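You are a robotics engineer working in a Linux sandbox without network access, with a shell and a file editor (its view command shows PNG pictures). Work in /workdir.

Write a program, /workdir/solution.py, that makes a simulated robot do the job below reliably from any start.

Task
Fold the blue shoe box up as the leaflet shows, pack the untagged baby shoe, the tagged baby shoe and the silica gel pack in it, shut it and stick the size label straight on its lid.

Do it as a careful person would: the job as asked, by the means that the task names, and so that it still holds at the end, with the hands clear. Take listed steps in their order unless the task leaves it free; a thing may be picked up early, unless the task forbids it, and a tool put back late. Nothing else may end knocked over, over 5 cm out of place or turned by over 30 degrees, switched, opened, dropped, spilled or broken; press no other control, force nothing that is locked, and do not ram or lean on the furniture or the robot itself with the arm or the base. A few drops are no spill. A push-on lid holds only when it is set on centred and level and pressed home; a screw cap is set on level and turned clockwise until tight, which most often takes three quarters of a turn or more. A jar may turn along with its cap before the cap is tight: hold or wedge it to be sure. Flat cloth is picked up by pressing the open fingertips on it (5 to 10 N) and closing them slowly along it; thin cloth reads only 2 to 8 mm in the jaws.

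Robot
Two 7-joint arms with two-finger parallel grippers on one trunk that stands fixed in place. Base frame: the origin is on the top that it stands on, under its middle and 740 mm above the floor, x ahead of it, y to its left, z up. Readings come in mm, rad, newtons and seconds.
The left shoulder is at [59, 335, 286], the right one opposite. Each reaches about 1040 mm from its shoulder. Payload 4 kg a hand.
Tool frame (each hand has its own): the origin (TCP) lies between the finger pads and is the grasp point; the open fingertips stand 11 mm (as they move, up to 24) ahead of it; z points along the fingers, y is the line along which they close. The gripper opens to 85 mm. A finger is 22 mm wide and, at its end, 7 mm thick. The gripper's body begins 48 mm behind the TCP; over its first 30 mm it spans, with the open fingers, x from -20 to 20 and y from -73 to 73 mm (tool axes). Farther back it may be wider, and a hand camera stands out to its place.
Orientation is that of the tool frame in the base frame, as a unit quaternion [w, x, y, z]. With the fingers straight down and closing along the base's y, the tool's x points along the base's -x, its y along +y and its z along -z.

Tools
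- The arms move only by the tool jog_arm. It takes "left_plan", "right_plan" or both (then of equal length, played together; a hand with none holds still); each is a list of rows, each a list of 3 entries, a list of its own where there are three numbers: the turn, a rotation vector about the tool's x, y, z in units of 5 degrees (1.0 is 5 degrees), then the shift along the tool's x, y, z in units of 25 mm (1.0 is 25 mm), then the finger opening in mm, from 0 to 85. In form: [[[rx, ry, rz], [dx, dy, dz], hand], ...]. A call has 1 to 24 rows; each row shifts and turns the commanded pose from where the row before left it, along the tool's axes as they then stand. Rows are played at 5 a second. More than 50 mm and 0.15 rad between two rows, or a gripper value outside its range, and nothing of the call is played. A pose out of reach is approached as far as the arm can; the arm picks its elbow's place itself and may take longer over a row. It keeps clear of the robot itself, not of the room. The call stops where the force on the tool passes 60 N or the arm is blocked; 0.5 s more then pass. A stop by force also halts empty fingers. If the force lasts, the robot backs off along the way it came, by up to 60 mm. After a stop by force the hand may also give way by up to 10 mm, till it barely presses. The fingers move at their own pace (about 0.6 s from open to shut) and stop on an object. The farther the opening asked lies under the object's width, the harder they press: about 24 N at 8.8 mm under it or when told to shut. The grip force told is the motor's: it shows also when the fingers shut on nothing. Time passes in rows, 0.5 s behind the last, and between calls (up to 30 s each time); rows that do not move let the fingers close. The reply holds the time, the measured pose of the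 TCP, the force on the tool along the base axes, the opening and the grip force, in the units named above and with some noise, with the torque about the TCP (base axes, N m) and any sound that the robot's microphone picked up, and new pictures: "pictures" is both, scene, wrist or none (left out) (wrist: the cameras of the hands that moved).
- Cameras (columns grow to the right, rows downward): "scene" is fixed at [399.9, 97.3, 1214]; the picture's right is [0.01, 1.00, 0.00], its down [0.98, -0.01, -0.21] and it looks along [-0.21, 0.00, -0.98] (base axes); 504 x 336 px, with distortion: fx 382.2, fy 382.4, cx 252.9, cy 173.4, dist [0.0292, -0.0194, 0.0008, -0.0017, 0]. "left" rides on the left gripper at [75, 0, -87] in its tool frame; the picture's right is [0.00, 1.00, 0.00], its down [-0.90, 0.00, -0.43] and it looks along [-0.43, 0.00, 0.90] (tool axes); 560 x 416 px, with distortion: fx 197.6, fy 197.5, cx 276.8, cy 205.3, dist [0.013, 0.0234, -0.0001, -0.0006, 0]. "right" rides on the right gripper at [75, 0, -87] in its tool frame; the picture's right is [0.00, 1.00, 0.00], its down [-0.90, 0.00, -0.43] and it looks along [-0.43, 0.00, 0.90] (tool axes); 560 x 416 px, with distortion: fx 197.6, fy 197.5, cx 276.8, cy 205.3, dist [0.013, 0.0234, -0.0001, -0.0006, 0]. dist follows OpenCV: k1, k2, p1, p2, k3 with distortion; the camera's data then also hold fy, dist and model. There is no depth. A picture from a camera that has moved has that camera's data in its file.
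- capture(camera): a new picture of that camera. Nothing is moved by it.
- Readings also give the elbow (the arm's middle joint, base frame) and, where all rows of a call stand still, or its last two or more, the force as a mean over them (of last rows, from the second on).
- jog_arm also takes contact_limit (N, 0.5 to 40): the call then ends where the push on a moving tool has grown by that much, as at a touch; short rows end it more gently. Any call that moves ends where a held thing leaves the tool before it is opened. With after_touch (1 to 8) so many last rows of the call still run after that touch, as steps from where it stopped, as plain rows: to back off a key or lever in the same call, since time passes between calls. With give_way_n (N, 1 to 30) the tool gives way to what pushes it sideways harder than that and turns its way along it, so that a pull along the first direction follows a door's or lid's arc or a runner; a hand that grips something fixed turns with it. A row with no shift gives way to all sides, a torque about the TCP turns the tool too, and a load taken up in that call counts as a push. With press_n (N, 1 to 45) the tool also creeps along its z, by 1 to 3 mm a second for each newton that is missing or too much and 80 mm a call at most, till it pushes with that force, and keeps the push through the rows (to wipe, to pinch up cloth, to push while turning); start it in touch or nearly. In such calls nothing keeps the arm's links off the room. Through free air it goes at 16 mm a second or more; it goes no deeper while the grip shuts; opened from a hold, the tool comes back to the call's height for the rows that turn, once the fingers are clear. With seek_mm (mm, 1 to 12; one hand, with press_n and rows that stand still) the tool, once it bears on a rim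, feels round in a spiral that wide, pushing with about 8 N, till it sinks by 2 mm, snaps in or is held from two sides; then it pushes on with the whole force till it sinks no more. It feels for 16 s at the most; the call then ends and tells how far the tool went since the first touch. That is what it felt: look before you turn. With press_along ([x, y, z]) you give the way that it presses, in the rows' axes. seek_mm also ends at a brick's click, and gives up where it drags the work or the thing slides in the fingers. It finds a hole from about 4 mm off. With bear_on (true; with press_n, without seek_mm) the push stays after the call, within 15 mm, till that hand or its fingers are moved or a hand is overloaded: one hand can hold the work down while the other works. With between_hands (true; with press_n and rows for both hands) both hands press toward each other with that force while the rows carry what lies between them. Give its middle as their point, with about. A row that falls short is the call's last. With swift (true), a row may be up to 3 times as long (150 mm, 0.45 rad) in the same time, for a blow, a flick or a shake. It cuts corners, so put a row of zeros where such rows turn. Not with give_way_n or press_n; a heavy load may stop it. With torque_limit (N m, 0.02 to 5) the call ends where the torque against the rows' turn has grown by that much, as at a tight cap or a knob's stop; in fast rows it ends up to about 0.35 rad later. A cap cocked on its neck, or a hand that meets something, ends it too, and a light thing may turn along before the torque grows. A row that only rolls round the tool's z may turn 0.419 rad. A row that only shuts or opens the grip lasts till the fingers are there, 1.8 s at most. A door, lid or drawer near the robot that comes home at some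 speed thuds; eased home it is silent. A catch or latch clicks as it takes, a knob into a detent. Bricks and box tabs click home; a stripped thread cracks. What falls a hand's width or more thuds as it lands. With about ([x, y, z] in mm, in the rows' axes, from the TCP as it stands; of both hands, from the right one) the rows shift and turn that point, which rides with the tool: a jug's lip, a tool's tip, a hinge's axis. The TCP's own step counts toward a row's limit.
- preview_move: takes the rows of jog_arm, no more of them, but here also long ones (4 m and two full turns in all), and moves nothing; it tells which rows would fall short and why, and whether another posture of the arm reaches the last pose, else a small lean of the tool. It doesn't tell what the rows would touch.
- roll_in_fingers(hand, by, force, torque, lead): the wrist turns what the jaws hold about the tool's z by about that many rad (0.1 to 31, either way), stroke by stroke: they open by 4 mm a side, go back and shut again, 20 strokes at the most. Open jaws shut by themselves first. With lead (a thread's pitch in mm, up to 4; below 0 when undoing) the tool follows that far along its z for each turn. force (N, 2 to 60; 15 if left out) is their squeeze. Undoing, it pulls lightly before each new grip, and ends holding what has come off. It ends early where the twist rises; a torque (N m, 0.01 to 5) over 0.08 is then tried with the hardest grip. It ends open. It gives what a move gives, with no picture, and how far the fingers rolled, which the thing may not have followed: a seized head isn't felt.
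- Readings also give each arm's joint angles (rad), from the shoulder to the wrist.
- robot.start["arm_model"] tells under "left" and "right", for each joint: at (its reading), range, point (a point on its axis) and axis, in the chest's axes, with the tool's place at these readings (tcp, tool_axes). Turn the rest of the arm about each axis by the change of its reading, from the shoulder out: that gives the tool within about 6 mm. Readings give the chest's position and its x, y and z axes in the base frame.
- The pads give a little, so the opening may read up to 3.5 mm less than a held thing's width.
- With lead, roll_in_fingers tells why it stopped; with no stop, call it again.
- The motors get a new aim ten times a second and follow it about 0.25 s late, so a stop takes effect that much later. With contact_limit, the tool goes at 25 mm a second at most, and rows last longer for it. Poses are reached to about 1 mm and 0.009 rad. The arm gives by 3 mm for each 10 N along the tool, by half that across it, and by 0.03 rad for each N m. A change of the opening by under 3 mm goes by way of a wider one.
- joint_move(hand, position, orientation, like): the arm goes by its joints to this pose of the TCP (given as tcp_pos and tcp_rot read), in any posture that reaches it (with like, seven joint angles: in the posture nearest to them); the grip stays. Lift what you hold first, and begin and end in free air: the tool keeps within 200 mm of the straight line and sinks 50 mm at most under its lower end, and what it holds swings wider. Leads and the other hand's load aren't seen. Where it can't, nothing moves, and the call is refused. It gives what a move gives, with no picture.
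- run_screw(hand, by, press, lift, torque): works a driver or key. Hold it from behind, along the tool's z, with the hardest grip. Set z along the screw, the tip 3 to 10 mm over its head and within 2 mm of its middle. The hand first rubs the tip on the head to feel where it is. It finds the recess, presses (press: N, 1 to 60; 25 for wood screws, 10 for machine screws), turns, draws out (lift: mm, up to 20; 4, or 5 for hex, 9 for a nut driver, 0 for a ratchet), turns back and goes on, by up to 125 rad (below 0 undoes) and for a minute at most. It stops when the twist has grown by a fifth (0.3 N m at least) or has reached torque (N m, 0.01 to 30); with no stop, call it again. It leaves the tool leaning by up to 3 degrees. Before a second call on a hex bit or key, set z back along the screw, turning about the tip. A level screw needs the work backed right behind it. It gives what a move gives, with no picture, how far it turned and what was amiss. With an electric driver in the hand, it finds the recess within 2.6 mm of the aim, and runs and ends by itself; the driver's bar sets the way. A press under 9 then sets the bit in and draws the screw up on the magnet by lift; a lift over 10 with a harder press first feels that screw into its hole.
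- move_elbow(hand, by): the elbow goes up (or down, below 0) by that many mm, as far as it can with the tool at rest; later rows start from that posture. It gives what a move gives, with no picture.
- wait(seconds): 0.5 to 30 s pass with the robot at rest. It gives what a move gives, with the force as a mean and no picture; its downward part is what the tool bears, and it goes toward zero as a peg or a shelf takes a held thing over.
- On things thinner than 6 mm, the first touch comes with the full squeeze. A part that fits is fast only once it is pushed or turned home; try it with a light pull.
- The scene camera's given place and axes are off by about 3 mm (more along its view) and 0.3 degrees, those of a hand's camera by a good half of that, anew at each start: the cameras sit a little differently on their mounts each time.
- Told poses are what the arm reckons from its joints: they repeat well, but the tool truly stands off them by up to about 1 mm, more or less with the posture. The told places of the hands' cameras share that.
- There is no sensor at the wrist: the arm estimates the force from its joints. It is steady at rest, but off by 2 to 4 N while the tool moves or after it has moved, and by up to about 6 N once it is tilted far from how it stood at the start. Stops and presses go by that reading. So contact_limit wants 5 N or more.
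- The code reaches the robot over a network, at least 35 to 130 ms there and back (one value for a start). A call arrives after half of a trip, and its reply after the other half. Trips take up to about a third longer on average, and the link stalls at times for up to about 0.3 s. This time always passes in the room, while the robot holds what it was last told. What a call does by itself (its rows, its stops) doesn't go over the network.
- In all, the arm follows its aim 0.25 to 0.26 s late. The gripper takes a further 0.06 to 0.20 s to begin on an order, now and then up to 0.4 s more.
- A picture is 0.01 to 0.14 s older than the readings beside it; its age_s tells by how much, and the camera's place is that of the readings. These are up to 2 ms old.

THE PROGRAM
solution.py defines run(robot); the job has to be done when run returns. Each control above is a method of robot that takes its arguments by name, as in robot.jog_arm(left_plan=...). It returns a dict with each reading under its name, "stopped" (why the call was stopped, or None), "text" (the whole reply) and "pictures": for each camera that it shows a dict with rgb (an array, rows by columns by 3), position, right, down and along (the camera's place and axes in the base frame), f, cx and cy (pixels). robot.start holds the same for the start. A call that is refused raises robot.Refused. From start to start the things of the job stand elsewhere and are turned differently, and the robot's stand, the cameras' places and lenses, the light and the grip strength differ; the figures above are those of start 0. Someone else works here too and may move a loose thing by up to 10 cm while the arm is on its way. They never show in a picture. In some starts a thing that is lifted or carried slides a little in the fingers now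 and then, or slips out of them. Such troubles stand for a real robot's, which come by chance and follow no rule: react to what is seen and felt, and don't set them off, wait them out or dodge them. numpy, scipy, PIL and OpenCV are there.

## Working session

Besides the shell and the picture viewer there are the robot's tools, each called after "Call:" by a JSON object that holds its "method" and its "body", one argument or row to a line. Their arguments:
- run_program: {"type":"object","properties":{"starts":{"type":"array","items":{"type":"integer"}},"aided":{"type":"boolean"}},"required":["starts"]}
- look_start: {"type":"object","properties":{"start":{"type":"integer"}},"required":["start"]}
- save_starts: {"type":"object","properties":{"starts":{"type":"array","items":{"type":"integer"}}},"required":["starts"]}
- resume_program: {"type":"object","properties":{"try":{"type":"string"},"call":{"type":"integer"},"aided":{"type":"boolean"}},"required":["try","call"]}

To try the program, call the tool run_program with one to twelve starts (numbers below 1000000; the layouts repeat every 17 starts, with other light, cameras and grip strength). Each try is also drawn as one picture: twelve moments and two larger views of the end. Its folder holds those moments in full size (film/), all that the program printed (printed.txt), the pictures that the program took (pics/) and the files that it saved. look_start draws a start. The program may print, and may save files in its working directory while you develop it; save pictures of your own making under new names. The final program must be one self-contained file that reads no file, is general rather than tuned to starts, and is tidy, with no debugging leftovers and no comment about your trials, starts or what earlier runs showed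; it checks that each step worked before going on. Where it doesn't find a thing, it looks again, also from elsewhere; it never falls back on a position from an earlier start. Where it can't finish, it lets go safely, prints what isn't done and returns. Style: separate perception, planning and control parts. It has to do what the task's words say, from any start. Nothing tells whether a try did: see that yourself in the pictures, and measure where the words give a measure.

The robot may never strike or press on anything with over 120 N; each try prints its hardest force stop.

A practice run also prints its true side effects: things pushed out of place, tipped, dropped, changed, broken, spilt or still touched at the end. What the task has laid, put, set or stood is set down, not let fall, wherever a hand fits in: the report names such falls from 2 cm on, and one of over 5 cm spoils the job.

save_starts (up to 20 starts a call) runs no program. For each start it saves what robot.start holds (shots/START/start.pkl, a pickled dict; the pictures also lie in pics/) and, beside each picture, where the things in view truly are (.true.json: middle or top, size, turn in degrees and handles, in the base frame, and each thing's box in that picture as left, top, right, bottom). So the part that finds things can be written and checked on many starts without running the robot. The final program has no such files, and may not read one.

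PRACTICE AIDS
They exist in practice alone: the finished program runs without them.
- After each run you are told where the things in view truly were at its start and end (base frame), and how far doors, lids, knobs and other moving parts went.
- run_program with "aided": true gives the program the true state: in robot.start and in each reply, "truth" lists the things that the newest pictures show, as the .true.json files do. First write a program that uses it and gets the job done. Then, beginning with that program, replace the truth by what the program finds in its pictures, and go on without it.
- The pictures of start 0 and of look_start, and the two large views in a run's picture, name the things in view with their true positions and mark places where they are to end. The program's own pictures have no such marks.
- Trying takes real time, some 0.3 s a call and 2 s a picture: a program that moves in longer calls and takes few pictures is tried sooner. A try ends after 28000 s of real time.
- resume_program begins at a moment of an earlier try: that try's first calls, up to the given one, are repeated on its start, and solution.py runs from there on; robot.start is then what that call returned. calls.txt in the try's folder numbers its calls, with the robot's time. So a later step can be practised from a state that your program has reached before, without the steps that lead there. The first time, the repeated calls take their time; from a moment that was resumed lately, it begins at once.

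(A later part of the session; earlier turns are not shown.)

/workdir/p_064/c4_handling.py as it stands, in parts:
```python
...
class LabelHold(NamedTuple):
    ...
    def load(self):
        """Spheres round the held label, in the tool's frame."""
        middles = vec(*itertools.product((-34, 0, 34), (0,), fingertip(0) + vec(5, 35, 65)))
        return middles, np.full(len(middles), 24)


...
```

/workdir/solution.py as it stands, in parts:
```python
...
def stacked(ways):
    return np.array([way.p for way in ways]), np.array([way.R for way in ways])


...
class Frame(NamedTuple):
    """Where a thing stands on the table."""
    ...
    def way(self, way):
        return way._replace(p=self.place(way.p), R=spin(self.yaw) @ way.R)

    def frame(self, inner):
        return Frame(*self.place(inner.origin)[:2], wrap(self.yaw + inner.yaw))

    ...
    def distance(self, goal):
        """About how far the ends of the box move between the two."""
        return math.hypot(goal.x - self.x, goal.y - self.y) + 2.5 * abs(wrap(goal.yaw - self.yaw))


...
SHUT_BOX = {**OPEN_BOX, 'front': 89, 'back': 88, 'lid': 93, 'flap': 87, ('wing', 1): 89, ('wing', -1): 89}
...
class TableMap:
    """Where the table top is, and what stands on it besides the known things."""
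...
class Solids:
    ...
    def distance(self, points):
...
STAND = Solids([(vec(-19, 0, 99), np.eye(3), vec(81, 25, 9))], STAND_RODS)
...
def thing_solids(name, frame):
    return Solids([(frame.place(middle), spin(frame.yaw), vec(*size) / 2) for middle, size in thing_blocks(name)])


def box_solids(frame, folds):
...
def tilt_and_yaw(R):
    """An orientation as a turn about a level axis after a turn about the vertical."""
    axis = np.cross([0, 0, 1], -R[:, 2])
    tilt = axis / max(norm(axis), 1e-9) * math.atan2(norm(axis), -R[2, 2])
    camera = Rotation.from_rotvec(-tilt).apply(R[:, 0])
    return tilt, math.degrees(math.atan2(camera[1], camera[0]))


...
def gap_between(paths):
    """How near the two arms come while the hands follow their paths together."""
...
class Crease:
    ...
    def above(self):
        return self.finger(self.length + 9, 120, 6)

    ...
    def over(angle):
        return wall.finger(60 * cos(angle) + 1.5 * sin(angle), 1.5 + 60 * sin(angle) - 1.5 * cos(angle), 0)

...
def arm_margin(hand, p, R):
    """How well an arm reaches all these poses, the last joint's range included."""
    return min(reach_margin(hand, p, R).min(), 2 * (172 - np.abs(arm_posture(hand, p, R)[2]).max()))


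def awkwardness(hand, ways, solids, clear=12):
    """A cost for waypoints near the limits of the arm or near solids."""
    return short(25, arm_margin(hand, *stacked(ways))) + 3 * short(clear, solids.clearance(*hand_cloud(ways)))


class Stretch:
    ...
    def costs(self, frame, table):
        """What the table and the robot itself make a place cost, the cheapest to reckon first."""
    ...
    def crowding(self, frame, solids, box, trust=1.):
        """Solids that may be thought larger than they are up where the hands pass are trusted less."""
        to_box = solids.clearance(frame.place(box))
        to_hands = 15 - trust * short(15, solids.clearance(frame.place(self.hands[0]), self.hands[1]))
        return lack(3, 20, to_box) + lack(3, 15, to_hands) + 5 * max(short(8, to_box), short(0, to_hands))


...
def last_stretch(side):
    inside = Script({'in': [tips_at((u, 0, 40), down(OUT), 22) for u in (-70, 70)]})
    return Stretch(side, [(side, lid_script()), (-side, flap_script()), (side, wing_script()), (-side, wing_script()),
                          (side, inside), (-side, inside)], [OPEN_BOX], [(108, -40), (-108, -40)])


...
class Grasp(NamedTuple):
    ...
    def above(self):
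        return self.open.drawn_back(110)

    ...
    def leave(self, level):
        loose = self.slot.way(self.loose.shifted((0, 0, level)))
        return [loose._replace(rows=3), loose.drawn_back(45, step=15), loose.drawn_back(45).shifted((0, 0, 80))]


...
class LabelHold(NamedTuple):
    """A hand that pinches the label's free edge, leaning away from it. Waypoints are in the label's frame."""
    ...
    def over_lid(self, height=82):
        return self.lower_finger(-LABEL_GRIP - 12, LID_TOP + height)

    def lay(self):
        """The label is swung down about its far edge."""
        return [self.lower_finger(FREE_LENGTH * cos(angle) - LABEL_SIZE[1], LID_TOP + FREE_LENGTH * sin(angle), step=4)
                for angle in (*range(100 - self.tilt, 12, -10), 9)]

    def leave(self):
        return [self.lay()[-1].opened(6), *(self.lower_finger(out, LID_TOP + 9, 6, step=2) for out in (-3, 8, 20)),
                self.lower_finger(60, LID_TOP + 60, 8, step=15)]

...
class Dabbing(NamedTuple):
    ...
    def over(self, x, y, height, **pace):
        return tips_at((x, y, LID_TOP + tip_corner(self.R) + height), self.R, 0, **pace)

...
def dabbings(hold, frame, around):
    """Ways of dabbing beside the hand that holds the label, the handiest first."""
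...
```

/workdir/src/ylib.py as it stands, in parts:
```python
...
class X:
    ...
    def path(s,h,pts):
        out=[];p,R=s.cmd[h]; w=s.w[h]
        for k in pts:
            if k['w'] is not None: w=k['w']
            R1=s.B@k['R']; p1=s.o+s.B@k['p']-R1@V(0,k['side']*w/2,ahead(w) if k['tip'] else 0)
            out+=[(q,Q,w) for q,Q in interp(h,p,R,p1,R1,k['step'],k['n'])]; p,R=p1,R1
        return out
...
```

```bash
cd /workdir; cat p/d1_arms.py; for r in runs/06[1-4]*; do echo $r $(grep "PLAN choose_place" $r/log.txt | tail -1 | cut -c20-) $(grep "PLAN choose_label_hold" $r/log.txt | tail -1| cut -c25-60) q$(sed -n '/== 10/,$p' $r/log.txt | grep -c '   ?') $(tail -1 $r/log.txt | cut -c1-8); done | sed 's/runs.//;s/array//'
```

```text
# ======================================================================================
# Control
# ======================================================================================

class Arms:
    """Plays waypoints on the robot and keeps track of what each hand was last told."""

    def __init__(self, robot):
        self.robot = robot
        self.reading = robot.start
        self.clicks = 0
        self.told = {hand: self.measured(hand, min(85., self.width(hand))) for hand in HANDS}

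    def measured(self, hand, width=None):
        w, x, y, z = self.reading[hand + '_tcp_rot']
        return Way(vec(*self.reading[hand + '_tcp_pos']), Rotation.from_quat([x, y, z, w]).as_matrix(),
                   self.told[hand].width if width is None else width)

    def width(self, hand):
        return self.reading[hand + '_width']

    def force(self, hand):
        return vec(*self.reading[hand + '_ft_force'])

    def lag(self, hand):
        """How far the hand is pushed off the place it was told."""
        return self.measured(hand).p - self.told[hand].p

    def roll(self, hand):
        """The last joint's angle, in the sense of arm_posture."""
        return math.degrees(self.reading[hand + '_joint angles'][6]) * (-1 if hand == 'left' else 1)

    def wait(self, seconds):
        self._note(self.robot.wait(seconds=seconds))

    def picture(self, camera):
        return self.robot.capture(camera=camera)['pictures'][camera]

    def move(self, frame, plans, touch=None, carrying=False):
        """Move the hands through waypoints given in a frame. Tells whether a touch ended the move."""
        return self.play({hand: in_rows(self.told[hand], [frame.way(way) for way in ways])
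                          for hand, ways in plans.items()}, touch, carrying)

    def play(self, paths, touch=None, carrying=False):
        """Play waypoints that lie one row apart; the shorter path waits at its end."""
        for attempt in range(8):
            length = max(map(len, paths.values()))
            paths = {hand: path + path[-1:] * (length - len(path)) for hand, path in paths.items()}
            for first in range(0, length, 24):
                self._jog({hand: path[first:first + 24] for hand, path in paths.items()}, touch)
                stopped, text = self.reading['stopped'], self.reading['text']
                if stopped or 'out of reach' in text:
                    break
            else:
                return False
            self._after_stop(paths)
            let_go = re.search(r'stopped in row (\d+).*held thing left', text)
            if let_go and carrying:
                raise Slipped('the thing slipped out of the fingers')
            if let_go:
                told = first + int(let_go.group(1)) - 1
                row = min(told, 1 + min(range(told, max(first, told - 3) - 1, -1), key=lambda row: sum(
                    round(self.told[hand].apart(path[row])) for hand, path in paths.items())))
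            elif 'out of reach' in text:
                row = min(first + 24, length) - 1
                for hand, path in paths.items():
                    if norm(self.told[hand].p - path[row].p) > 20:
                        raise OutOfReach(hand)
                if attempt and row == length - 1:
                    return False
            elif touch is None:
                raise Blocked('a hand was blocked')
            else:
                return True
            paths = {hand: straight(self.told[hand], path[row]) + path[row + 1:] for hand, path in paths.items()}
        raise Trouble('a move was stopped again and again')

    def elbow(self, hand):
        return vec(*self.reading[hand + '_elbow'])

    def heading(self, hand, way):
        """The first joint's angle (rad) with which the arm reaches this waypoint elbow up."""
        x, y, _ = way.p - WRIST_TO_TCP * way.R[:, 2] - SHOULDER[hand]
        return math.atan2(y, x) * (-1 if hand == 'left' else 1)

    def wound_up(self, hand):
        return abs(self.reading[hand + '_joint angles'][0] - self.heading(hand, self.told[hand])) > 1.7

    def unwind(self, hand, goal):
        """Rise, and go to a pose in free air by the joints, so that the arm stands elbow up again."""
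        self._jog({hand: straight(self.told[hand], self.told[hand].shifted((0, 0, max(1, goal.p[2] - self.told[hand].p[2]))))})
        x, y, z, w = Rotation.from_matrix(goal.R).as_quat()
        with suppress(self.robot.Refused):
            self._note(self.robot.joint_move(hand=hand, position=goal.p.tolist(), orientation=[w, x, y, z],
                                             like=[self.heading(hand, goal), 0.3, 0, 1.6, 0, 1.3, 0]))
        self.told[hand] = self.measured(hand)

    def can_follow(self, hand, path):
        """Ask the robot whether the hand would get through these waypoints."""
        rows = self._rows(hand, path[::-math.ceil(len(path) / 24)][::-1])
        try:
            text = self.robot.preview_move(**{hand + '_plan': rows})['text']
        except self.robot.Refused:
            return False
        return all(float(miss) < 4 for miss in re.findall(r'short by ([\d.]+) mm', text)) and 'would meet' not in text

    def _rows(self, hand, path):
        return [[(Rotation.from_matrix(last.R.T @ way.R).as_rotvec(degrees=True) / 5).tolist(),
                 (last.R.T @ (way.p - last.p) / 25).tolist(), float(way.width)] for last, way in zip([self.told[hand], *path], path)]

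    def _note(self, reading):
        self.reading = reading
        self.clicks += reading['text'].count('click')

    def _jog(self, paths, touch=None):
        call = {} if touch is None else {'contact_limit': touch}
        for hand, path in paths.items():
            call[hand + '_plan'], self.told[hand] = self._rows(hand, path), path[-1]
        self._note(self.robot.jog_arm(**call))

    def _after_stop(self, moved):
        """A stop leaves both hands told to stay where they are; a hand that held on is told again."""
        stopped = self.reading['stopped']
        idle = {hand: self.told[hand] for hand in HANDS if hand not in moved}
        for hand in HANDS if stopped else moved:
            self.told[hand] = self.measured(hand)
        for hand, way in idle.items():
            if norm(way.p - self.told[hand].p) > 2.5:
                self._jog({hand: straight(self.told[hand], way.paced(8))[:24]})
                if self.reading['stopped']:
                    self.told = {each: self.measured(each) for each in HANDS}

061_start19 (-1, ([ 295., -125., 100.])) 2s (LabelHold(hand='left', camera=0, t q0 == END c
061_start22 q0 state#
061_start23 (1, ([295., 125., 80.])) 2s q0 229 t52
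061_start24 (1, ([295., 125., 80.])) 3s (LabelHold(hand='left', camera=0, t q0 == END c
061_start25 (1, ([295., 125., 80.])) 2s q0 219 t49
061_start27 (-1, ([ 310., -250., 130.])) 2s q0 216 t51
061_start28 (-1, ([ 295., -125., 100.])) 2s (LabelHold(hand='left', camera=0, t q0 353 t71
061_start30 (-1, ([ 295., -125., 100.])) 2s q0 263 t56
061_start34 (1, ([295., 125., 80.])) 2s (LabelHold(hand='left', camera=0, t q0 == END c
061_start37 (-1, ([ 400., -150., 90.])) 3s q0 100 t25
061_start43 (-1, ([ 415., -125., 100.])) 3s q0 121 t29
061_start49 (-1, ([ 295., -125., 100.])) 2s (LabelHold(hand='left', camera=0, t q0 278 t60
062_start18 (-1, ([ 475., -175., 120.])) 3s q0 130 t23
062_start22 (1, ([310., 250., 50.])) 2s (LabelHold(hand='left', camera=0, t q0 == END c
062_start23 (1, ([310., 250., 50.])) 1s (LabelHold(hand='left', camera=0, t q0 == END c
062_start25 (1, ([295., 125., 80.])) 2s (LabelHold(hand='left', camera=0, t q0 == END c
062_start27 (-1, ([ 295., -125., 100.])) 2s q0 394 t83
062_start28 (-1, ([ 370., -175., 90.])) 1s q0 45 t122
062_start29 (1, ([295., 125., 80.])) 2s (LabelHold(hand='left', camera=0, t q0 == END c
062_start30 (-1, ([ 295., -125., 100.])) 1s (LabelHold(hand='left', camera=0, t q0 349 t67
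062_start31 (1, ([370., 150., 100.])) 8s q0 120 t28
062_start37 (-1, ([ 295., -125., 100.])) 2s (LabelHold(hand='left', camera=0, t q0 323 t69
062_start43 (-1, ([ 295., -125., 100.])) 2s (LabelHold(hand='left', camera=0, t q0 == END c
062_start49 (-1, ([ 310., -250., 130.])) 1s (LabelHold(hand='left', camera=0, t q0 == END c
063_start18 (-1, ([ 385., -225., 160.])) 4s q0 346 t63
063_start27 (-1, ([ 295., -125., 100.])) 2s (('left', 0, 45), ('left', 0, 35), q0 == END c
063_start28 (-1, ([ 295., -125., 100.])) 2s (('left', 0, 45), ('left', 0, 35), q0 == END c
063_start30 (-1, ([ 295., -125., 100.])) 2s (('left', 0, 45), ('left', 0, 35), q0 == END c
063_start31 (1, ([355., 175., 90.])) 13s q0 256 t56
063_start36 (-1, ([ 295., -125., 100.])) 2s (('left', 0, 45), ('left', 0, 35), q0 == END c
063_start37 (-1, ([ 295., -125., 100.])) 2s (('left', 0, 45), ('left', 0, 35), q0 == END c
063_start38 (1, ([295., 125., 80.])) 3s (('left', 0, 45), ('left', 0, 35), q0 == END c
063_start51 (1, ([295., 125., 80.])) 2s (('left', 0, 45), ('left', 0, 35), q0 == END c
063_start58 (1, ([295., 125., 80.])) 2s (('left', 0, 45), ('left', 0, 35), q0 == END c
063_start60 (-1, ([ 295., -125., 100.])) 2s (('left', 0, 45), ('left', 0, 35), q0 == END c
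063_start84 (1, ([295., 125., 80.])) 2s (('left', 0, 45), ('left', 0, 35), q0 == END c
064_start18 (-1, ([ 310., -250., 130.])) 4s q0 246 t55
064_start31 (-1, []) 0s q0 288 t64
064_start35 (-1, ([ 310., -250., 130.])) 3s q0 250 t56
064_start39 (1, ([295., 125., 80.])) 2s (('left', 0, 45), ('left', 0, 35), q0 == END c
064_start40 (1, ([310., 250., 50.])) 2s (('left', 0, 45), ('left', 0, 45), q92 423 t68
064_start42 (1, ([295., 125., 80.])) 3s (('left', 0, 35), ('left', 0, 35), q0 == END c
064_start44 (-1, ([ 295., -125., 100.])) 2s (('left', 0, 45), ('left', 0, 35), q0 == END c
064_start45 (-1, ([ 295., -125., 100.])) 2s (('left', 0, 45), ('left', 0, 35), q0 == END c
064_start46 (1, ([295., 125., 80.])) 2s (('left', 0, 45), ('left', 0, 35), q0 == END c
064_start47 (-1, ([ 295., -125., 100.])) 2s (('left', 0, 45), ('left', 0, 35), q0 == END c
064_start48 (-1, []) 0s q0 249 t57
064_start66 (-1, ([ 310., -250., 130.])) 2s (('left', 0, 45), ('left', 0, 55), q0 == END c
```

```bash
cd /workdir; sed -n '/^def wrist_and/,/^CARD\|^# =====/p' p/a_geometry.py | head -100; sed -n '/^def lookout/,/^def /p;/^PARKED\|^LOOKOUTS/p' p/c4_handling.py; python - <<'E'
import pickle
d=pickle.load(open('/workdir/shots/0/start.pkl','rb')); print(d['arm_model']['left'])
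E
cat mock.py | head -70
```

```text
def wrist_and_forearm(hand, p, R):
    """The wrist as seen from the shoulder, and the way the forearm points with the elbow up. Works on stacks of poses."""
    wrist = p - WRIST_TO_TCP * R[..., 2] - SHOULDER[hand]
    distance = norm(wrist)[..., None]
    along = wrist / distance
    cone = np.arccos(np.clip((FOREARM ** 2 + distance ** 2 - UPPER_ARM ** 2) / (2 * FOREARM * distance), -1, 1))
    up = vec(0, 0, 1) - along * along[..., 2:]
    return wrist, along * np.cos(cone) - up / norm(up)[..., None] * np.sin(cone)


def arm_cloud(hand, ways):
    """The spheres of a hand and its forearm at all these waypoints."""
    (middles, radii), (wrist, forearm) = hand_cloud(ways), wrist_and_forearm(hand, *stacked(ways))
    more = np.vstack([SHOULDER[hand] + wrist - forearm * back for back in (75, 150, 225, 300)])
    return np.vstack([middles, more]), np.append(radii, np.full(len(more), 48))


def whole_arm(hand, way, elbow=None):
    """Spheres round a whole arm. Where the elbow's place is only reckoned, they are larger toward it."""
    (middles, radii), (wrist, forearm) = hand_cloud([way]), wrist_and_forearm(hand, way.p, way.R)
    doubt, elbow = (30, wrist - forearm * FOREARM) if elbow is None else (5, elbow - SHOULDER[hand])
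    shares = vec(0.25, 0.5, 0.75, 1)[:, None]
    more = SHOULDER[hand] + np.vstack([wrist + (elbow - wrist) * shares, elbow * shares])
    return np.vstack([middles, more]), np.concatenate([radii, *[48 + doubt * shares[:, 0]] * 2])


def elbow_lean(hand, p, R):
    """How far the elbow stands out from over the shoulder toward the wrist. Near zero, the first joints may wind up."""
    wrist, forearm = wrist_and_forearm(hand, p, R)
    return ((wrist - forearm * FOREARM)[..., :2] * wrist[..., :2]).sum(-1) / norm(wrist[..., :2])


def arm_posture(hand, p, R):
    """Wrist distance from the shoulder, least bend of the wrist, and roll of the last joint.

    The roll is 0 where the camera faces the way the forearm points.
    """
    wrist, forearm = wrist_and_forearm(hand, p, R)
    distance = norm(wrist)
    to_hand, to_forearm = (np.arccos(np.clip((wrist * axis).sum(-1) / distance, -1, 1)) for axis in (R[..., 2], forearm))
    roll = np.arctan2((forearm * R[..., 1]).sum(-1), (forearm * R[..., 0]).sum(-1))
    return distance, np.degrees(to_hand - to_forearm), np.degrees(roll)


def reach_margin(hand, p, R):
    """Roughly how many mm the poses lie inside what the arm reaches."""
    distance, bend, _ = arm_posture(hand, p, R)
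    return np.minimum(np.minimum(distance - 255, 712 - distance), 4 * (110 - bend))


def straight(start, goal):
    """Waypoints, one to a row, on the straight way between two."""
    turn = Rotation.from_matrix(start.R.T @ goal.R).as_rotvec()
    rows = max(goal.rows, math.ceil(norm(goal.p - start.p) / goal.step), math.ceil(norm(turn) / 0.14))
    return [Way(start.p + (goal.p - start.p) * share, start.R @ Rotation.from_rotvec(turn * share).as_matrix(),
                goal.width) for share in np.arange(1, rows + 1) / rows]


def in_rows(start, ways):
    rows = []
    for way in ways:
        rows += straight(rows[-1] if rows else start, way)
    return rows

LOOKOUTS = ((300, 330, 420, 0), (330, 560, 330, 40), (520, 330, 350, 130), (120, 650, 330, -60), (420, 170, 330, 100))
PARKED = (400, 600, 330, 40)
def lookout(hand, place):
    x, y, z, camera = place
    return on_hand(hand, tcp_at((x, y, z), down(camera), 85))


def on_hand(hand, way):
{'at': [-0.17418, 0.31538, 0.49602, 1.40726, -0.14905, 1.45648, -2.47505], 'range': [[-3.05433, 3.05433], [-2.19911, 2.19911], [-3.05433, 3.05433], [0.03491, 2.53073], [-3.05433, 3.05433], [-2.04204, 2.04204], [-3.05433, 3.05433]], 'point': [[60.0, 330.0, -128.3], [59.1, 335.3, 0.0], [122.2, 352.9, 200.0], [190.3, 359.2, 399.1], [356.9, 482.2, 374.3], [439.7, 547.1, 362.2], [439.7, 547.0, 194.8]], 'axis': [[0.0, 0.0, -1.0], [-0.1733, 0.9849, 0.0], [0.3055, 0.0538, 0.9507], [-0.5981, 0.7877, 0.1476], [0.7808, 0.6143, -0.1143], [-0.6183, 0.7859, 0.0001], [-0.0003, -0.0002, -1.0]], 'slides': [False, False, False, False, False, False, False], 'tcp': [439.7, 546.9, 52.7], 'tool_axes': [[-1.0, -0.0001, 0.0003], [-0.0001, 1.0, -0.0002], [-0.0003, -0.0002, -1.0]]}
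import pickle,json,numpy as np,copy
from scipy.spatial.transform import Rotation as Rot
def things(s):
    T={}
    for c in ['scene','left','right']:
        for t in json.load(open(f'/workdir/shots/{s}/pics/000_{c}.true.json'))['things']: T[t['name']]=t
    return T
class Mock:
    class Refused(Exception): pass
    def __init__(s,n):
        s.start=pickle.load(open(f'/workdir/shots/{n}/start.pkl','rb')); s.start['truth']=list(things(n).values())
        s.r={k:copy.deepcopy(v) for k,v in s.start.items() if k!='pictures'}; s.r['stopped']=None; s.r['text']=''; s.trace={'left':[],'right':[]}; s.calls=0
    def pose(s,h):
        w,x,y,z=s.r[h+'_tcp_rot']; return np.array(s.r[h+'_tcp_pos'],float),Rot.from_quat([x,y,z,w]).as_matrix()
    def jog_arm(s,left_plan=None,right_plan=None,**kw):
        from solution import arm_posture
        s.calls+=1
        if left_plan and right_plan: assert len(left_plan)==len(right_plan)
        for h,pl in (('left',left_plan),('right',right_plan)):
            if not pl: continue
            assert 1<=len(pl)<=24; json.dumps(pl)
            p,R=s.pose(h)
            for t,d,w in pl:
                assert np.linalg.norm(d)*25<=50 and np.radians(np.linalg.norm(t)*5)<=0.15 and 0<=w<=85,(t,d,w)
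                p=p+R@np.array(d)*25; R=R@Rot.from_rotvec(np.array(t)*5,degrees=True).as_matrix(); s.trace[h].append((p,R,w))
            x,y,z,q=Rot.from_matrix(R).as_quat(); s.r[h+'_tcp_pos']=p.tolist(); s.r[h+'_tcp_rot']=[q,x,y,z]; s.r[h+'_width']=w
            s.settle(h)
        s.r['time_s']+=0.5+0.2*len(left_plan or right_plan)
        return copy.deepcopy(s.r)
    def settle(s,h):
        import solution as S
        p,R=s.pose(h); a,b=S.wrist_and_forearm(h,p,R); s.r[h+'_elbow']=(S.SHOULDER[h]+a-b*S.FOREARM).tolist()
        s.r[h+'_joint angles']=[S.Arms.heading(None,h,S.Way(p,R,0))]+[0]*5+[np.radians(S.arm_posture(h,p,R)[2])*(-1 if h=='left' else 1)]
    def preview_move(s,left_plan=None,right_plan=None):
        pl=left_plan or right_plan; assert 1<=len(pl)<=24; json.dumps(pl)
        assert sum(np.linalg.norm(r[1])*25 for r in pl)<4000
        return {'stopped':None,'text':'all rows are within reach','pictures':{}}
    def joint_move(s,hand,position,orientation,like=None):
        s.r[hand+'_tcp_pos']=list(position); s.r[hand+'_tcp_rot']=list(orientation); s.settle(hand); return copy.deepcopy(s.r)
    def wait(s,seconds): s.r['time_s']+=seconds; return copy.deepcopy(s.r)
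    def capture(s,camera): return {'pictures':{camera:s.start['pictures'][camera]},'truth':s.start['truth']}
```

View /workdir/runs/064_start40/film.png

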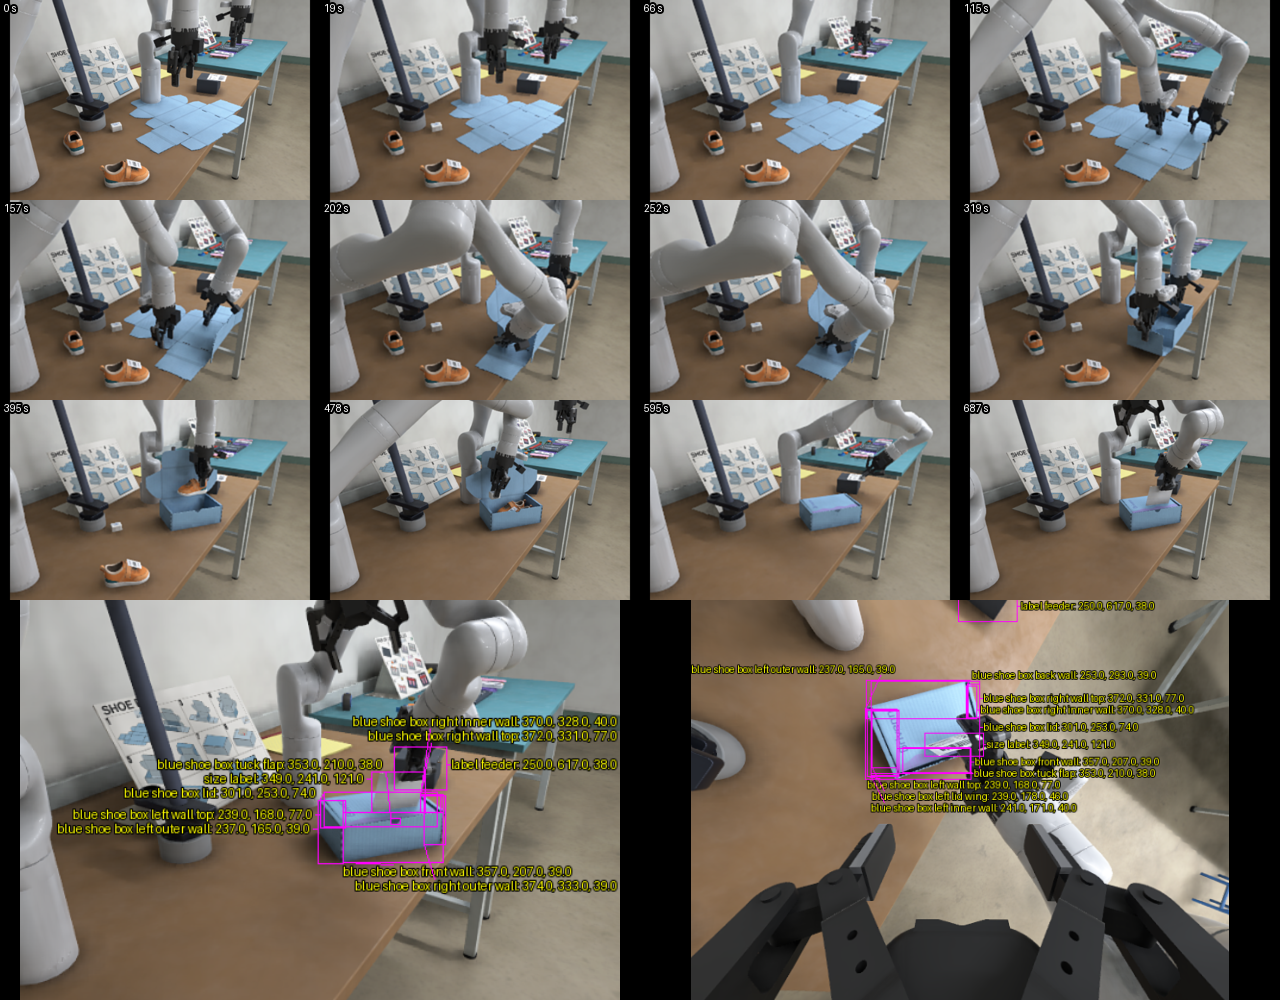

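```bash
cd /workdir; for r in 062_start22 062_start23 064_start66 062_start49; do sed -n '/== 10/,$p' runs/$r/log.txt | grep -v "peel_label\|LOOK\|SEE\|NEAR" | cut -c1-200; done; cat > /tmp/lb.py <<'E'
import sys; sys.path.insert(0,"/workdir")
import os; os.chdir('/workdir')
from solution import *
for box in (Frame(310,250,50),Frame(295,125,80),Frame(295,-125,100),Frame(310,-250,130)):
    print(box,[np.round(list(last_stretch(s).costs(box,type('T',(),{'inside':lambda s,p:np.full(len(p),100.),'to_clutter':lambda s,p:np.full(len(p),1e3)})()))).tolist() for s in (1,-1)])
    around=STAND+box_solids(box,SHUT_BOX)
    for cam in (0,180):
      for turn in (0,180):
        for tilt in (55,45,35,25):
            hold=LabelHold('left',cam,tilt); frame=box.frame(Frame(20,0,turn))
            a=awkwardness('left',[frame.way(w) for w in (hold.over_lid(),*hold.lay(),hold.leave()[-1])],around)
            if a>60: continue
            d=dabbings(hold,frame,around)[0]
            holding=[frame.way(way) for way in (hold.over_lid(), *hold.lay()[::2])]
            ways = [frame.way(way) for way in (d.above(), d.over(0, 25, 40))]
            gap = [round(gap_between({'right': [one], 'left': [two]})) for one, two in zip(ways, (holding[0], holding[-1]))]
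            print('  ',cam,turn,tilt,'awk %.0f'%a,'gap',gap,np.round(tilt_and_yaw(d.R)[0]*57),round(tilt_and_yaw(d.R)[1]), 'reach',round(arm_margin('right',*stacked(ways))))
E
python /tmp/lb.py
```

```text
== 10 stick the label on call 256 t545
  PLAN choose_label_hold (LabelHold(hand='left', camera=0, tilt=45), LabelHold(hand='left', camera=0, tilt=45), Frame(x=np.float64(20.0), y=np.float64(1.4210854715202004e-14), yaw=np.float64(0.0))) 0s
 257 t552 come_to> 23 l [205. 519. 163.] r52 r [ 330. -560.  330.] r3
 259 t554 come_to> 1 l [205. 519. 163.] r52 r [ 330. -560.  330.] r3
  PLAN choose_label_hold (LabelHold(hand='left', camera=0, tilt=45), LabelHold(hand='left', camera=0, tilt=45), Frame(x=np.float64(20.0), y=np.float64(1.4210854715202004e-14), yaw=np.float64(0.0))) 0s
 319 t670 stick_label> 32 r [220. 265. 258.] r91
 320 t676 stick_label> 9 l [354. 241. 175.] r102
  HELD#91 [ 2.4 -0.8  1.4] q0.67 n76 55.55909099150461 (array([ 1.9, -1.3,  0.6]), [326.0, 265.0, 132.0], 57)
 326 t684 stick_label 28 l e[-0.3  0.4  0.9] F[ 3. -0.  3.] w0.4 r118
 327 t687 stick_label 11 r e[ 0.6 -1.2  5.1] F[-1. -1.  5.] w0.0 r85
 329 t693 stick_label 25 l e[-0.4  0.1  1.1] F[3. 0. 1.] w6.8 r105
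 330 t696 stick_label> 12 l [330. 560. 330.] r27
 335 t720 stick_label 103 r e[-0.6 -1.3  1.2] F[-0. -0. -2.] w0.0 r91
 336 t722 view_box> 6 l [436. 355. 241.] r69 r [237. 104. 241.] r89
 342 t731 label> 29 l [330. 560. 330.] r27 r [ 330. -560.  330.] r3
  INBOX untag [ 20.7 -34.6  91. ] z[3.0, 65.0] tilt0 tagge [21.1 26.6 88. ] z[3.0, 65.0] tilt0 silic [-71.1  -4.8  -2. ] z[3.0, 28.0] tilt0 size  [20.7 -5.4 -1. ] z[74.0, 77.0] tilt2
== END call 342 t731
== 10 stick the label on call 228 t502
  PLAN choose_label_hold (LabelHold(hand='left', camera=0, tilt=45), LabelHold(hand='left', camera=0, tilt=45), Frame(x=np.float64(19.999999999999943), y=np.float64(0.0), yaw=np.float64(0.0))) 0s
 229 t508 come_to> 23 l [381. 642. 163.] r39 r [ 330. -560.  330.] r2
 231 t510 come_to> 1 l [382. 642. 163.] r39 r [ 330. -560.  330.] r1
  PLAN choose_label_hold (LabelHold(hand='left', camera=0, tilt=45), LabelHold(hand='left', camera=0, tilt=45), Frame(x=np.float64(19.999999999999943), y=np.float64(0.0), yaw=np.float64(0.0))) 0s
 332 t666 stick_label> 32 r [221. 266. 258.] r91
 333 t672 stick_label> 10 l [355. 240. 175.] r102
  HELD#79 [ 2.1 -0.   1.1] q0.61 n66 52.82251133497152 (array([ 2.4, -3.3,  0.9]), [329.0, 264.0, 131.0], 57)
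 339 t681 stick_label 28 l e[-0.2 -1.3  0.3] F[-1. -1. -2.] w0.3 r117
 340 t685 stick_label 11 r e[-0.1  0.8  4. ] F[-3.  0.  9.] w0.0 r85
 342 t691 stick_label 25 l e[-0.7 -0.5  0.7] F[ 0. -1. -4.] w8.0 r106
 343 t694 stick_label> 12 l [330. 560. 330.] r31
 348 t718 stick_label 103 r e[-1.4  0.8 -2. ] F[ 0.  0. -3.] w0.0 r90
 349 t720 view_box> 6 l [435. 355. 241.] r71 r [235. 106. 241.] r89
 355 t728 label> 29 l [330. 560. 330.] r31 r [ 330. -560.  330.] r2
  INBOX untag [22.5 31.1 91. ] z[3.0, 65.0] tilt0 tagge [ 23.9 -29.5  92. ] z[3.0, 65.0] tilt0 silic [-67.1  -2.9  89. ] z[3.0, 28.0] tilt0 size  [23.9 -2.5  0. ] z[73.0, 77.0] tilt2
== END call 355 t728
== 10 stick the label on call 235 t509
  PLAN choose_label_hold (('left', 0, 45), ('left', 0, 55), np.float64(0.0)) 0s
 237 t517 come_to> 29 l [234. 104. 163.] r103 j0.0/0.1 el11 r [ 400. -600.  330.] r12 j0.5/0.8 el72
 239 t518 come_to> 1 l [234. 101. 163.] r103 j0.1/0.1 el12 r [ 400. -600.  330.] r12 j0.5/0.8 el72
  PLAN choose_label_hold (('left', 0, 45), ('left', 0, 55), np.float64(0.0)) 0s
 294 t593 hold_label_over_lid> 9 l [ 332. -209.  172.] r143 j0.0/0.1 el6 r [ 400. -600.  330.] r12 j0.5/0.8 el72
 296 t596 hold_label_over_lid> 14 r [ 310. -320.  257.] r-105 j0.9/1.1 el91
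  HELD#82 [-0.4 -3.1  1.4] q0.86 n98 47.65641018555644 (array([ 1.2, -2.6,  0.5]), [301.0, -232.0, 135.0], 50)
 302 t603 stick_label 25 l e[ 1.7 -2.4 -1.7] F[ 2. -2.  0.] w0.4 r138
 304 t605 stick_label> 1 r [ 310. -320.  257.] r-104 j0.9/1.1 el91
 305 t608 stick_label 11 r e[ 0.2 -2.   2.8] F[-0.  0. 11.] w0.0 r-87
 307 t614 stick_label 26 l e[ 2.6 -2.8 -1.7] F[ 2.  1. -1.] w8.5 r142
 309 t619 stick_label> 19 l [400. 600. 330.] r-3 j0.2/0.3 el22
 314 t643 stick_label 103 r e[-0.1 -0.7 -0.6] F[-0. -0. -0.] w0.0 r-104
 315 t648 view_box> 19 l [ 236. -106.  241.] r-8 j-0.4/-0.6 el77 r [ 435. -356.  241.] r-69 j0.7/0.9 el84
 320 t653 label> 19 l [400. 600. 330.] r-4 j0.2/0.3 el21 r [ 400. -600.  330.] r0 j0.1/0.1 el7
  INBOX untag [-24.   32.7 -90. ] z[3.0, 65.0] tilt0 tagge [-23.  -27.8 -91. ] z[3.0, 65.0] tilt0 silic [70.2 -2.8 90. ] z[3.0, 28.0] tilt0 size  [21.7 -3.   0. ] z[74.0, 77.0] tilt2
== END call 320 t653
== 10 stick the label on call 222 t499
  PLAN choose_label_hold (LabelHold(hand='left', camera=0, tilt=45), LabelHold(hand='left', camera=0, tilt=55), Frame(x=np.float64(20.0), y=np.float64(1.4210854715202004e-14), yaw=np.float64(0.0))) 0s
 224 t507 come_to> 29 l [234. 104. 163.] r104 r [ 330. -560.  330.] r9
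 226 t509 come_to> 1 l [234. 103. 163.] r104 r [ 330. -560.  330.] r9
  PLAN choose_label_hold (LabelHold(hand='left', camera=0, tilt=45), LabelHold(hand='left', camera=0, tilt=55), Frame(x=np.float64(20.0), y=np.float64(1.4210854715202004e-14), yaw=np.float64(0.0))) 0s
 276 t580 stick_label> 14 l [ 331. -208.  172.] r144 r [ 310. -319.  257.] r-105
  HELD#79 [-0.6 -0.7  1.2] q0.98 n99 48.37607062321454 (array([0.3, 0.3, 0.5]), [299.0, -233.0, 135.0], 50)
 282 t588 stick_label 25 l e[ 1.2 -0.2 -1.2] F[ 1.  2. -1.] w0.4 r138
 283 t590 stick_label 11 r e[ 1.1 -0.6  2.8] F[ 1. -1.  9.] w0.0 r-89
 285 t597 stick_label 25 l e[ 1.3 -0.2  0.1] F[ 1.  3. -4.] w8.4 r142
 286 t601 stick_label> 18 l [330. 560. 330.] r-3
 291 t625 stick_label 103 r e[ 0.2 -0.1  0.9] F[ 1.  0. -0.] w0.0 r-106
 292 t630 view_box> 18 l [ 236. -104.  241.] r-8 r [ 434. -355.  241.] r-70
 297 t637 label> 18 l [330. 560. 330.] r-3 r [ 330. -560.  330.] r6
  INBOX untag [-24.   32.7 -90. ] z[3.0, 65.0] tilt0 tagge [-25.4 -30.9 -91. ] z[3.0, 65.0] tilt0 silic [68.8 -3.  91. ] z[3.0, 28.0] tilt0 size  [21.  -2.4  0. ] z[74.0, 78.0] tilt2
== END call 297 t637
Frame(x=310, y=250, yaw=50) [[0.0, 0.0, 23.0, 28.0, 0.0, 0.0, 0.0], [0.0, 0.0, inf, 56.0, 0.0, 0.0, 0.0]]
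   0 0 55 awk 58 gap [-34, -43] [ -0. -25.   0.] 120 reach 163
   0 0 45 awk 19 gap [-41, -27] [ -0. -25.   0.] 90 reach 164
   0 0 35 awk 14 gap [16, 18] [ 12. -22.   0.] 90 reach 169
   0 0 25 awk 10 gap [19, 12] [ -0. -25.   0.] 120 reach 163
   180 0 55 awk 58 gap [-34, -43] [ -0. -25.   0.] 120 reach 163
   180 0 45 awk 19 gap [-41, -27] [ -0. -25.   0.] 90 reach 164
   180 0 35 awk 14 gap [16, 18] [ 12. -22.   0.] 90 reach 169
   180 0 25 awk 10 gap [19, 12] [ -0. -25.   0.] 120 reach 163
Frame(x=295, y=125, yaw=80) [[0.0, 0.0, 39.0, 16.0, 0.0, 0.0, 0.0], [0.0, 0.0, 39.0, 61.0, 0.0, 0.0, 0.0]]
   0 0 45 awk 24 gap [74, 46] [-22. -12.   0.] 90 reach 209
   0 0 35 awk 14 gap [78, 47] [-22. -12.   0.] 90 reach 209
   0 0 25 awk 10 gap [42, 25] [-22. -12.   0.] -30 reach 209
   180 0 45 awk 24 gap [74, 46] [-22. -12.   0.] 90 reach 209
   180 0 35 awk 14 gap [78, 47] [-22. -12.   0.] 90 reach 209
   180 0 25 awk 10 gap [42, 25] [-22. -12.   0.] -30 reach 209
Frame(x=295, y=-125, yaw=100) [[0.0, 0.0, 61.0, 39.0, 0.0, 0.0, 0.0], [0.0, 0.0, 16.0, 39.0, 0.0, 0.0, 0.0]]
   0 0 45 awk 20 gap [78, 45] [-12.  22.   0.] 90 reach 124
   0 0 35 awk 14 gap [57, 45] [-12.  22.   0.] 90 reach 124
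   0 0 25 awk 10 gap [40, 32] [-12.  22.   0.] 60 reach 124
   0 180 55 awk 28 gap [67, 53] [-25.   0.   0.] 90 reach 52
   0 180 45 awk 23 gap [62, 47] [-25.   0.   0.] 90 reach 52
   0 180 35 awk 18 gap [40, 47] [-25.   0.   0.] 60 reach 51
   0 180 25 awk 14 gap [51, 25] [-22.  12.   0.] -150 reach 95
   180 0 45 awk 20 gap [78, 45] [-12.  22.   0.] 90 reach 124
   180 0 35 awk 14 gap [57, 45] [-12.  22.   0.] 90 reach 124
   180 0 25 awk 10 gap [40, 32] [-12.  22.   0.] 60 reach 124
   180 180 55 awk 28 gap [75, 53] [-25.   0.   0.] 90 reach 52
   180 180 45 awk 23 gap [62, 47] [-25.   0.   0.] 90 reach 52
   180 180 35 awk 18 gap [40, 47] [-25.   0.   0.] 60 reach 51
   180 180 25 awk 28 gap [51, 25] [-22.  12.   0.] -150 reach 95
Frame(x=310, y=-250, yaw=130) [[0.0, 0.0, 56.0, inf, 0.0, 0.0, 0.0], [0.0, 0.0, 28.0, 23.0, 0.0, 0.0, 0.0]]
   0 0 55 awk 24 gap [97, 49] [ -0. -25.   0.] 90 reach 84
   0 0 45 awk 19 gap [85, 39] [ -0. -25.   0.] 90 reach 84
   0 0 35 awk 22 gap [72, 35] [ -0. -25.   0.] 90 reach 84
   0 0 25 awk 43 gap [61, 20] [ -0. -25.   0.] 120 reach 85
   180 0 55 awk 24 gap [97, 49] [ -0. -25.   0.] 90 reach 84
   180 0 45 awk 19 gap [85, 39] [ -0. -25.   0.] 90 reach 84
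   180 0 35 awk 14 gap [72, 35] [ -0. -25.   0.] 90 reach 84
   180 0 25 awk 10 gap [48, 20] [ -0. -25.   0.] 120 reach 85
```

```bash
cd /workdir; grep -rl "move_elbow" --include=*.py --include=*.txt . | head; cat build.py; cat mtest.py; ls dev; sed -n '/^def hand_cloud/,/^def wrist/p;/^HAND_SPH/,/^$/p' p/a_geometry.py
```

```text
import sys,os,base64,pickle,zlib,argparse
a=argparse.ArgumentParser(); a.add_argument('--final',action='store_true'); a.add_argument('--assist',action='store_true'); a.add_argument('--noretry',action='store_true')
a.add_argument('--run'); a.add_argument('--first',type=int,default=0); a.add_argument('--last',type=int,default=10); a.add_argument('--extra'); a.add_argument('--out',default='solution.py'); a=a.parse_args()
src=''.join(open('/workdir/p/'+f).read().strip('\n')+'\n\n\n' for f in sorted(os.listdir('/workdir/p')) if f.endswith('.py')).rstrip('\n')+'\n'
if not a.final:
    st=None
    if a.run:
        z=open(f'/workdir/runs/{a.run}/state{a.first}.z','rb').read(); st=base64.b64encode(z).decode(); print('resume',a.run,'call',pickle.loads(zlib.decompress(z))['n'])
    src+=f'\nASSIST={a.assist}; RETRY={not a.noretry}; FIRST={a.first}; LAST={a.last}; STATE={st!r}\n'+open('/workdir/dev/addon.py').read()+(open(a.extra).read() if a.extra else '')
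compile(src,'s','exec'); open('/workdir/'+a.out,'w').write(src); print(len(src.split('\n')),'lines')
# offline crash test of the whole job with a kinematic mock and stubbed perception
import sys,os,time,pickle,numpy as np; sys.path.insert(0,'/workdir'); os.chdir('/tmp')
import solution as S, ptest, mock
for n in map(int,sys.argv[1:]):
    r=mock.Mock(n); B,th,TM=ptest.layout(n); real=S.Cell.__dict__['survey']
    def survey(c,p):
        c.view_from(S.LOOKOUTS[0]); c.view_from(S.LOOKOUTS[1]); c.box=S.Frame(*B); c.table=TM; c.view_box()
        for k,f in th.items(): c.close_view(f.origin+(0,0,25)); c.things[k]=S.Frame(*f)
    S.Cell.survey=survey
    def look(c,doubts={},cameras=0,**k):
        c.folds.setdefault('lid',0); return {k:(0 if S.who() in('look',) and 0 else 90) if k in doubts and max(doubts[k])>92 or k in doubts and k[0] in('outer',) else 0 for k in S.CREASE_PLAY}
    S.Cell.look_at_box=look; S.Cell.recognise=lambda *a:True; S.Cell.look_at_front_ear=lambda *a:60; S.Cell.expect_unmoved=S.Cell.expect_packed=lambda *a:0; S.expect_fold=S.expect_held=lambda *a:0; S.Crew.expect_card=lambda *a,**k:0
    S.Arms.lag=lambda s,h:-3*S.vec(1,1,1); S.Eyes.view=lambda *a:None; S.Cell.look_at_label=lambda *a:S.BASE; S.fit=lambda v,m,f,**k:S.Fit(f,{},1,100); S.Arms.force=lambda s,h:S.vec(0,0,-4.*(S.who()=='force' or 1)*(s.told[h].width==0))
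    oj=r.jog_arm
    def jog(**k): x=oj(**k); x['text']='click'; return x
    r.jog_arm=jog; t=time.time(); S.D.n=0
    S.run(r); print(n,'robot %.0fs calls %d cpu %.0fs'%(r.r['time_s'],r.calls,time.time()-t))
    sys.stdout.flush()
    for h in ():
        p=np.array([a for a,b,c in r.trace[h]]); R=np.array([b for a,b,c in r.trace[h]]); print('  ',h,'reach %.0f roll %.0f'%(S.reach_margin(h,p,R).min(),abs(S.arm_posture(h,p,R)[2]).max()))
    os.system('grep -E "PLAN|TROUBLE|Error|==" /tmp/log.txt' if len(sys.argv)==2 else 'grep -E "TIGHT|TROUBLE|Error" /tmp/log.txt')
addon.py
x_label.py
x_survey.py
def hand_cloud(ways):
    """The spheres of a hand at all these waypoints."""
    middles, radii = [], []
    for way in ways:
        middle, radius = hand_spheres(way.width)
        middles.append(middle @ way.R.T + way.p)
        radii.append(radius)
    return np.vstack(middles), np.concatenate(radii)


def wrist_and_forearm(hand, p, R):
```

```bash
cd /workdir; cat > /tmp/lp.py <<'E'
import sys,glob; sys.path.insert(0,"/workdir")
import os; os.chdir('/workdir')
from solution import *
def load(run,n):
    d=pickle.loads(zlib.decompress(open(f'runs/{run}/state{n}.z','rb').read()))
    T=TableMap.__new__(TableMap); T.edges=d['table'][0]; T.gaps=[g*1. for g in d['table'][1]]
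    return Frame(*d['box']),d['folds'],{k:Frame(*f) for k,f in d['things'].items()},T
if __name__=='__main__':
  st={s:last_stretch(s) for s in (1,-1)}
  for run in sys.argv[1:]:
    box,folds,things,T=load(run,5); print(run,np.round(box))
    for s,P in ((1,Frame(310,250,50)),(1,Frame(295,125,80)),(-1,Frame(295,-125,100)),(-1,Frame(310,-250,130))):
        c=list(st[s].costs(P,T)); e={k[:5]:round(min(999,st[s].crowding(P,thing_solids(k,f),st[s].box))) for k,f in things.items()}
        tot=sum(c)+sum(e.values())+box.distance(P)/25
        if tot<400: print('  ',tuple(P),np.round(c).tolist(),{k:v for k,v in e.items() if v},'tot %.0f'%tot)
E
python /tmp/lp.py 064_start40 064_start39 064_start66 064_start18 064_start44 063_start27 063_start84 063_start58 063_start51
```

```text
064_start40 [399. 199.  90.]
   (310, 250, 50) [0.0, 0.0, 23.0, 28.0, 0.0, 0.0, 0.0] {} tot 59
   (295, 125, 80) [0.0, 0.0, 39.0, 16.0, 0.0, 0.0, 0.0] {} tot 61
   (295, -125, 100) [0.0, 0.0, 16.0, 39.0, 0.0, 0.0, 0.0] {'tagge': 305} tot 374
   (310, -250, 130) [0.0, 0.0, 28.0, 23.0, 0.0, 0.0, 0.0] {'tagge': 276} tot 349
064_start39 [419. 129.  80.]
   (310, 250, 50) [0.0, 0.0, 23.0, 28.0, 0.0, 0.0, 0.0] {} tot 60
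   (295, 125, 80) [0.0, 0.0, 39.0, 16.0, 0.0, 0.0, 0.0] {} tot 60
   (295, -125, 100) [0.0, 0.0, 16.0, 39.0, 0.0, 0.0, 0.0] {} tot 68
   (310, -250, 130) [0.0, 0.0, 28.0, 23.0, 0.0, 0.0, 0.0] {'untag': 1} tot 73
064_start66 [ 416. -156.   90.]
   (310, 250, 50) [0.0, 0.0, 23.0, 28.0, 0.0, 0.0, 0.0] {} tot 72
   (295, 125, 80) [0.0, 0.0, 39.0, 16.0, 0.0, 0.0, 0.0] {} tot 68
   (295, -125, 100) [0.0, 0.0, 16.0, 39.0, 0.0, 0.0, 0.0] {} tot 61
   (310, -250, 130) [0.0, 0.0, 28.0, 23.0, 0.0, 0.0, 0.0] {} tot 61
064_start18 [ 475. -173.  110.]
   (295, 125, 80) [31.0, 0.0, 39.0, 16.0, 0.0, 0.0, 0.0] {'size ': 20} tot 123
   (295, -125, 100) [0.0, 0.0, 16.0, 39.0, 0.0, 0.0, 0.0] {'size ': 147} tot 210
   (310, -250, 130) [0.0, 0.0, 28.0, 23.0, 0.0, 0.0, 0.0] {} tot 60
064_start44 [ 398. -132.   99.]
   (310, 250, 50) [0.0, 0.0, 23.0, 28.0, 0.0, 0.0, 0.0] {} tot 71
   (295, 125, 80) [0.0, 0.0, 39.0, 16.0, 0.0, 0.0, 0.0] {'size ': 104} tot 172
   (295, -125, 100) [0.0, 0.0, 16.0, 39.0, 0.0, 0.0, 0.0] {} tot 59
   (310, -250, 130) [0.0, 0.0, 28.0, 23.0, 0.0, 0.0, 0.0] {} tot 60
063_start27 [ 402. -128.   98.]
   (310, 250, 50) [0.0, 0.0, 23.0, 28.0, 0.0, 0.0, 0.0] {} tot 71
   (295, 125, 80) [0.0, 0.0, 39.0, 16.0, 0.0, 0.0, 0.0] {'size ': 102} tot 170
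   (295, -125, 100) [0.0, 0.0, 16.0, 39.0, 0.0, 0.0, 0.0] {} tot 59
   (310, -250, 130) [0.0, 0.0, 28.0, 23.0, 0.0, 0.0, 0.0] {} tot 60
063_start84 [415.  49.  90.]
   (310, 250, 50) [0.0, 0.0, 23.0, 28.0, 0.0, 0.0, 0.0] {'size ': 56} tot 120
   (295, 125, 80) [0.0, 0.0, 39.0, 16.0, 0.0, 0.0, 0.0] {} tot 61
   (295, -125, 100) [0.0, 0.0, 16.0, 39.0, 0.0, 0.0, 0.0] {'untag': 23} tot 87
063_start58 [400.  24.  90.]
   (310, 250, 50) [0.0, 0.0, 23.0, 28.0, 0.0, 0.0, 0.0] {'size ': 260} tot 325
   (295, 125, 80) [0.0, 0.0, 39.0, 16.0, 0.0, 0.0, 0.0] {} tot 62
   (295, -125, 100) [0.0, 0.0, 16.0, 39.0, 0.0, 0.0, 0.0] {'tagge': 45} tot 108
   (310, -250, 130) [0.0, 0.0, 28.0, 23.0, 0.0, 0.0, 0.0] {'tagge': 156} tot 222
063_start51 [355. 198.  90.]
   (310, 250, 50) [81.0, 0.0, 23.0, 28.0, 0.0, 0.0, 0.0] {} tot 139
   (295, 125, 80) [0.0, 0.0, 39.0, 16.0, 0.0, 0.0, 0.0] {} tot 59
```

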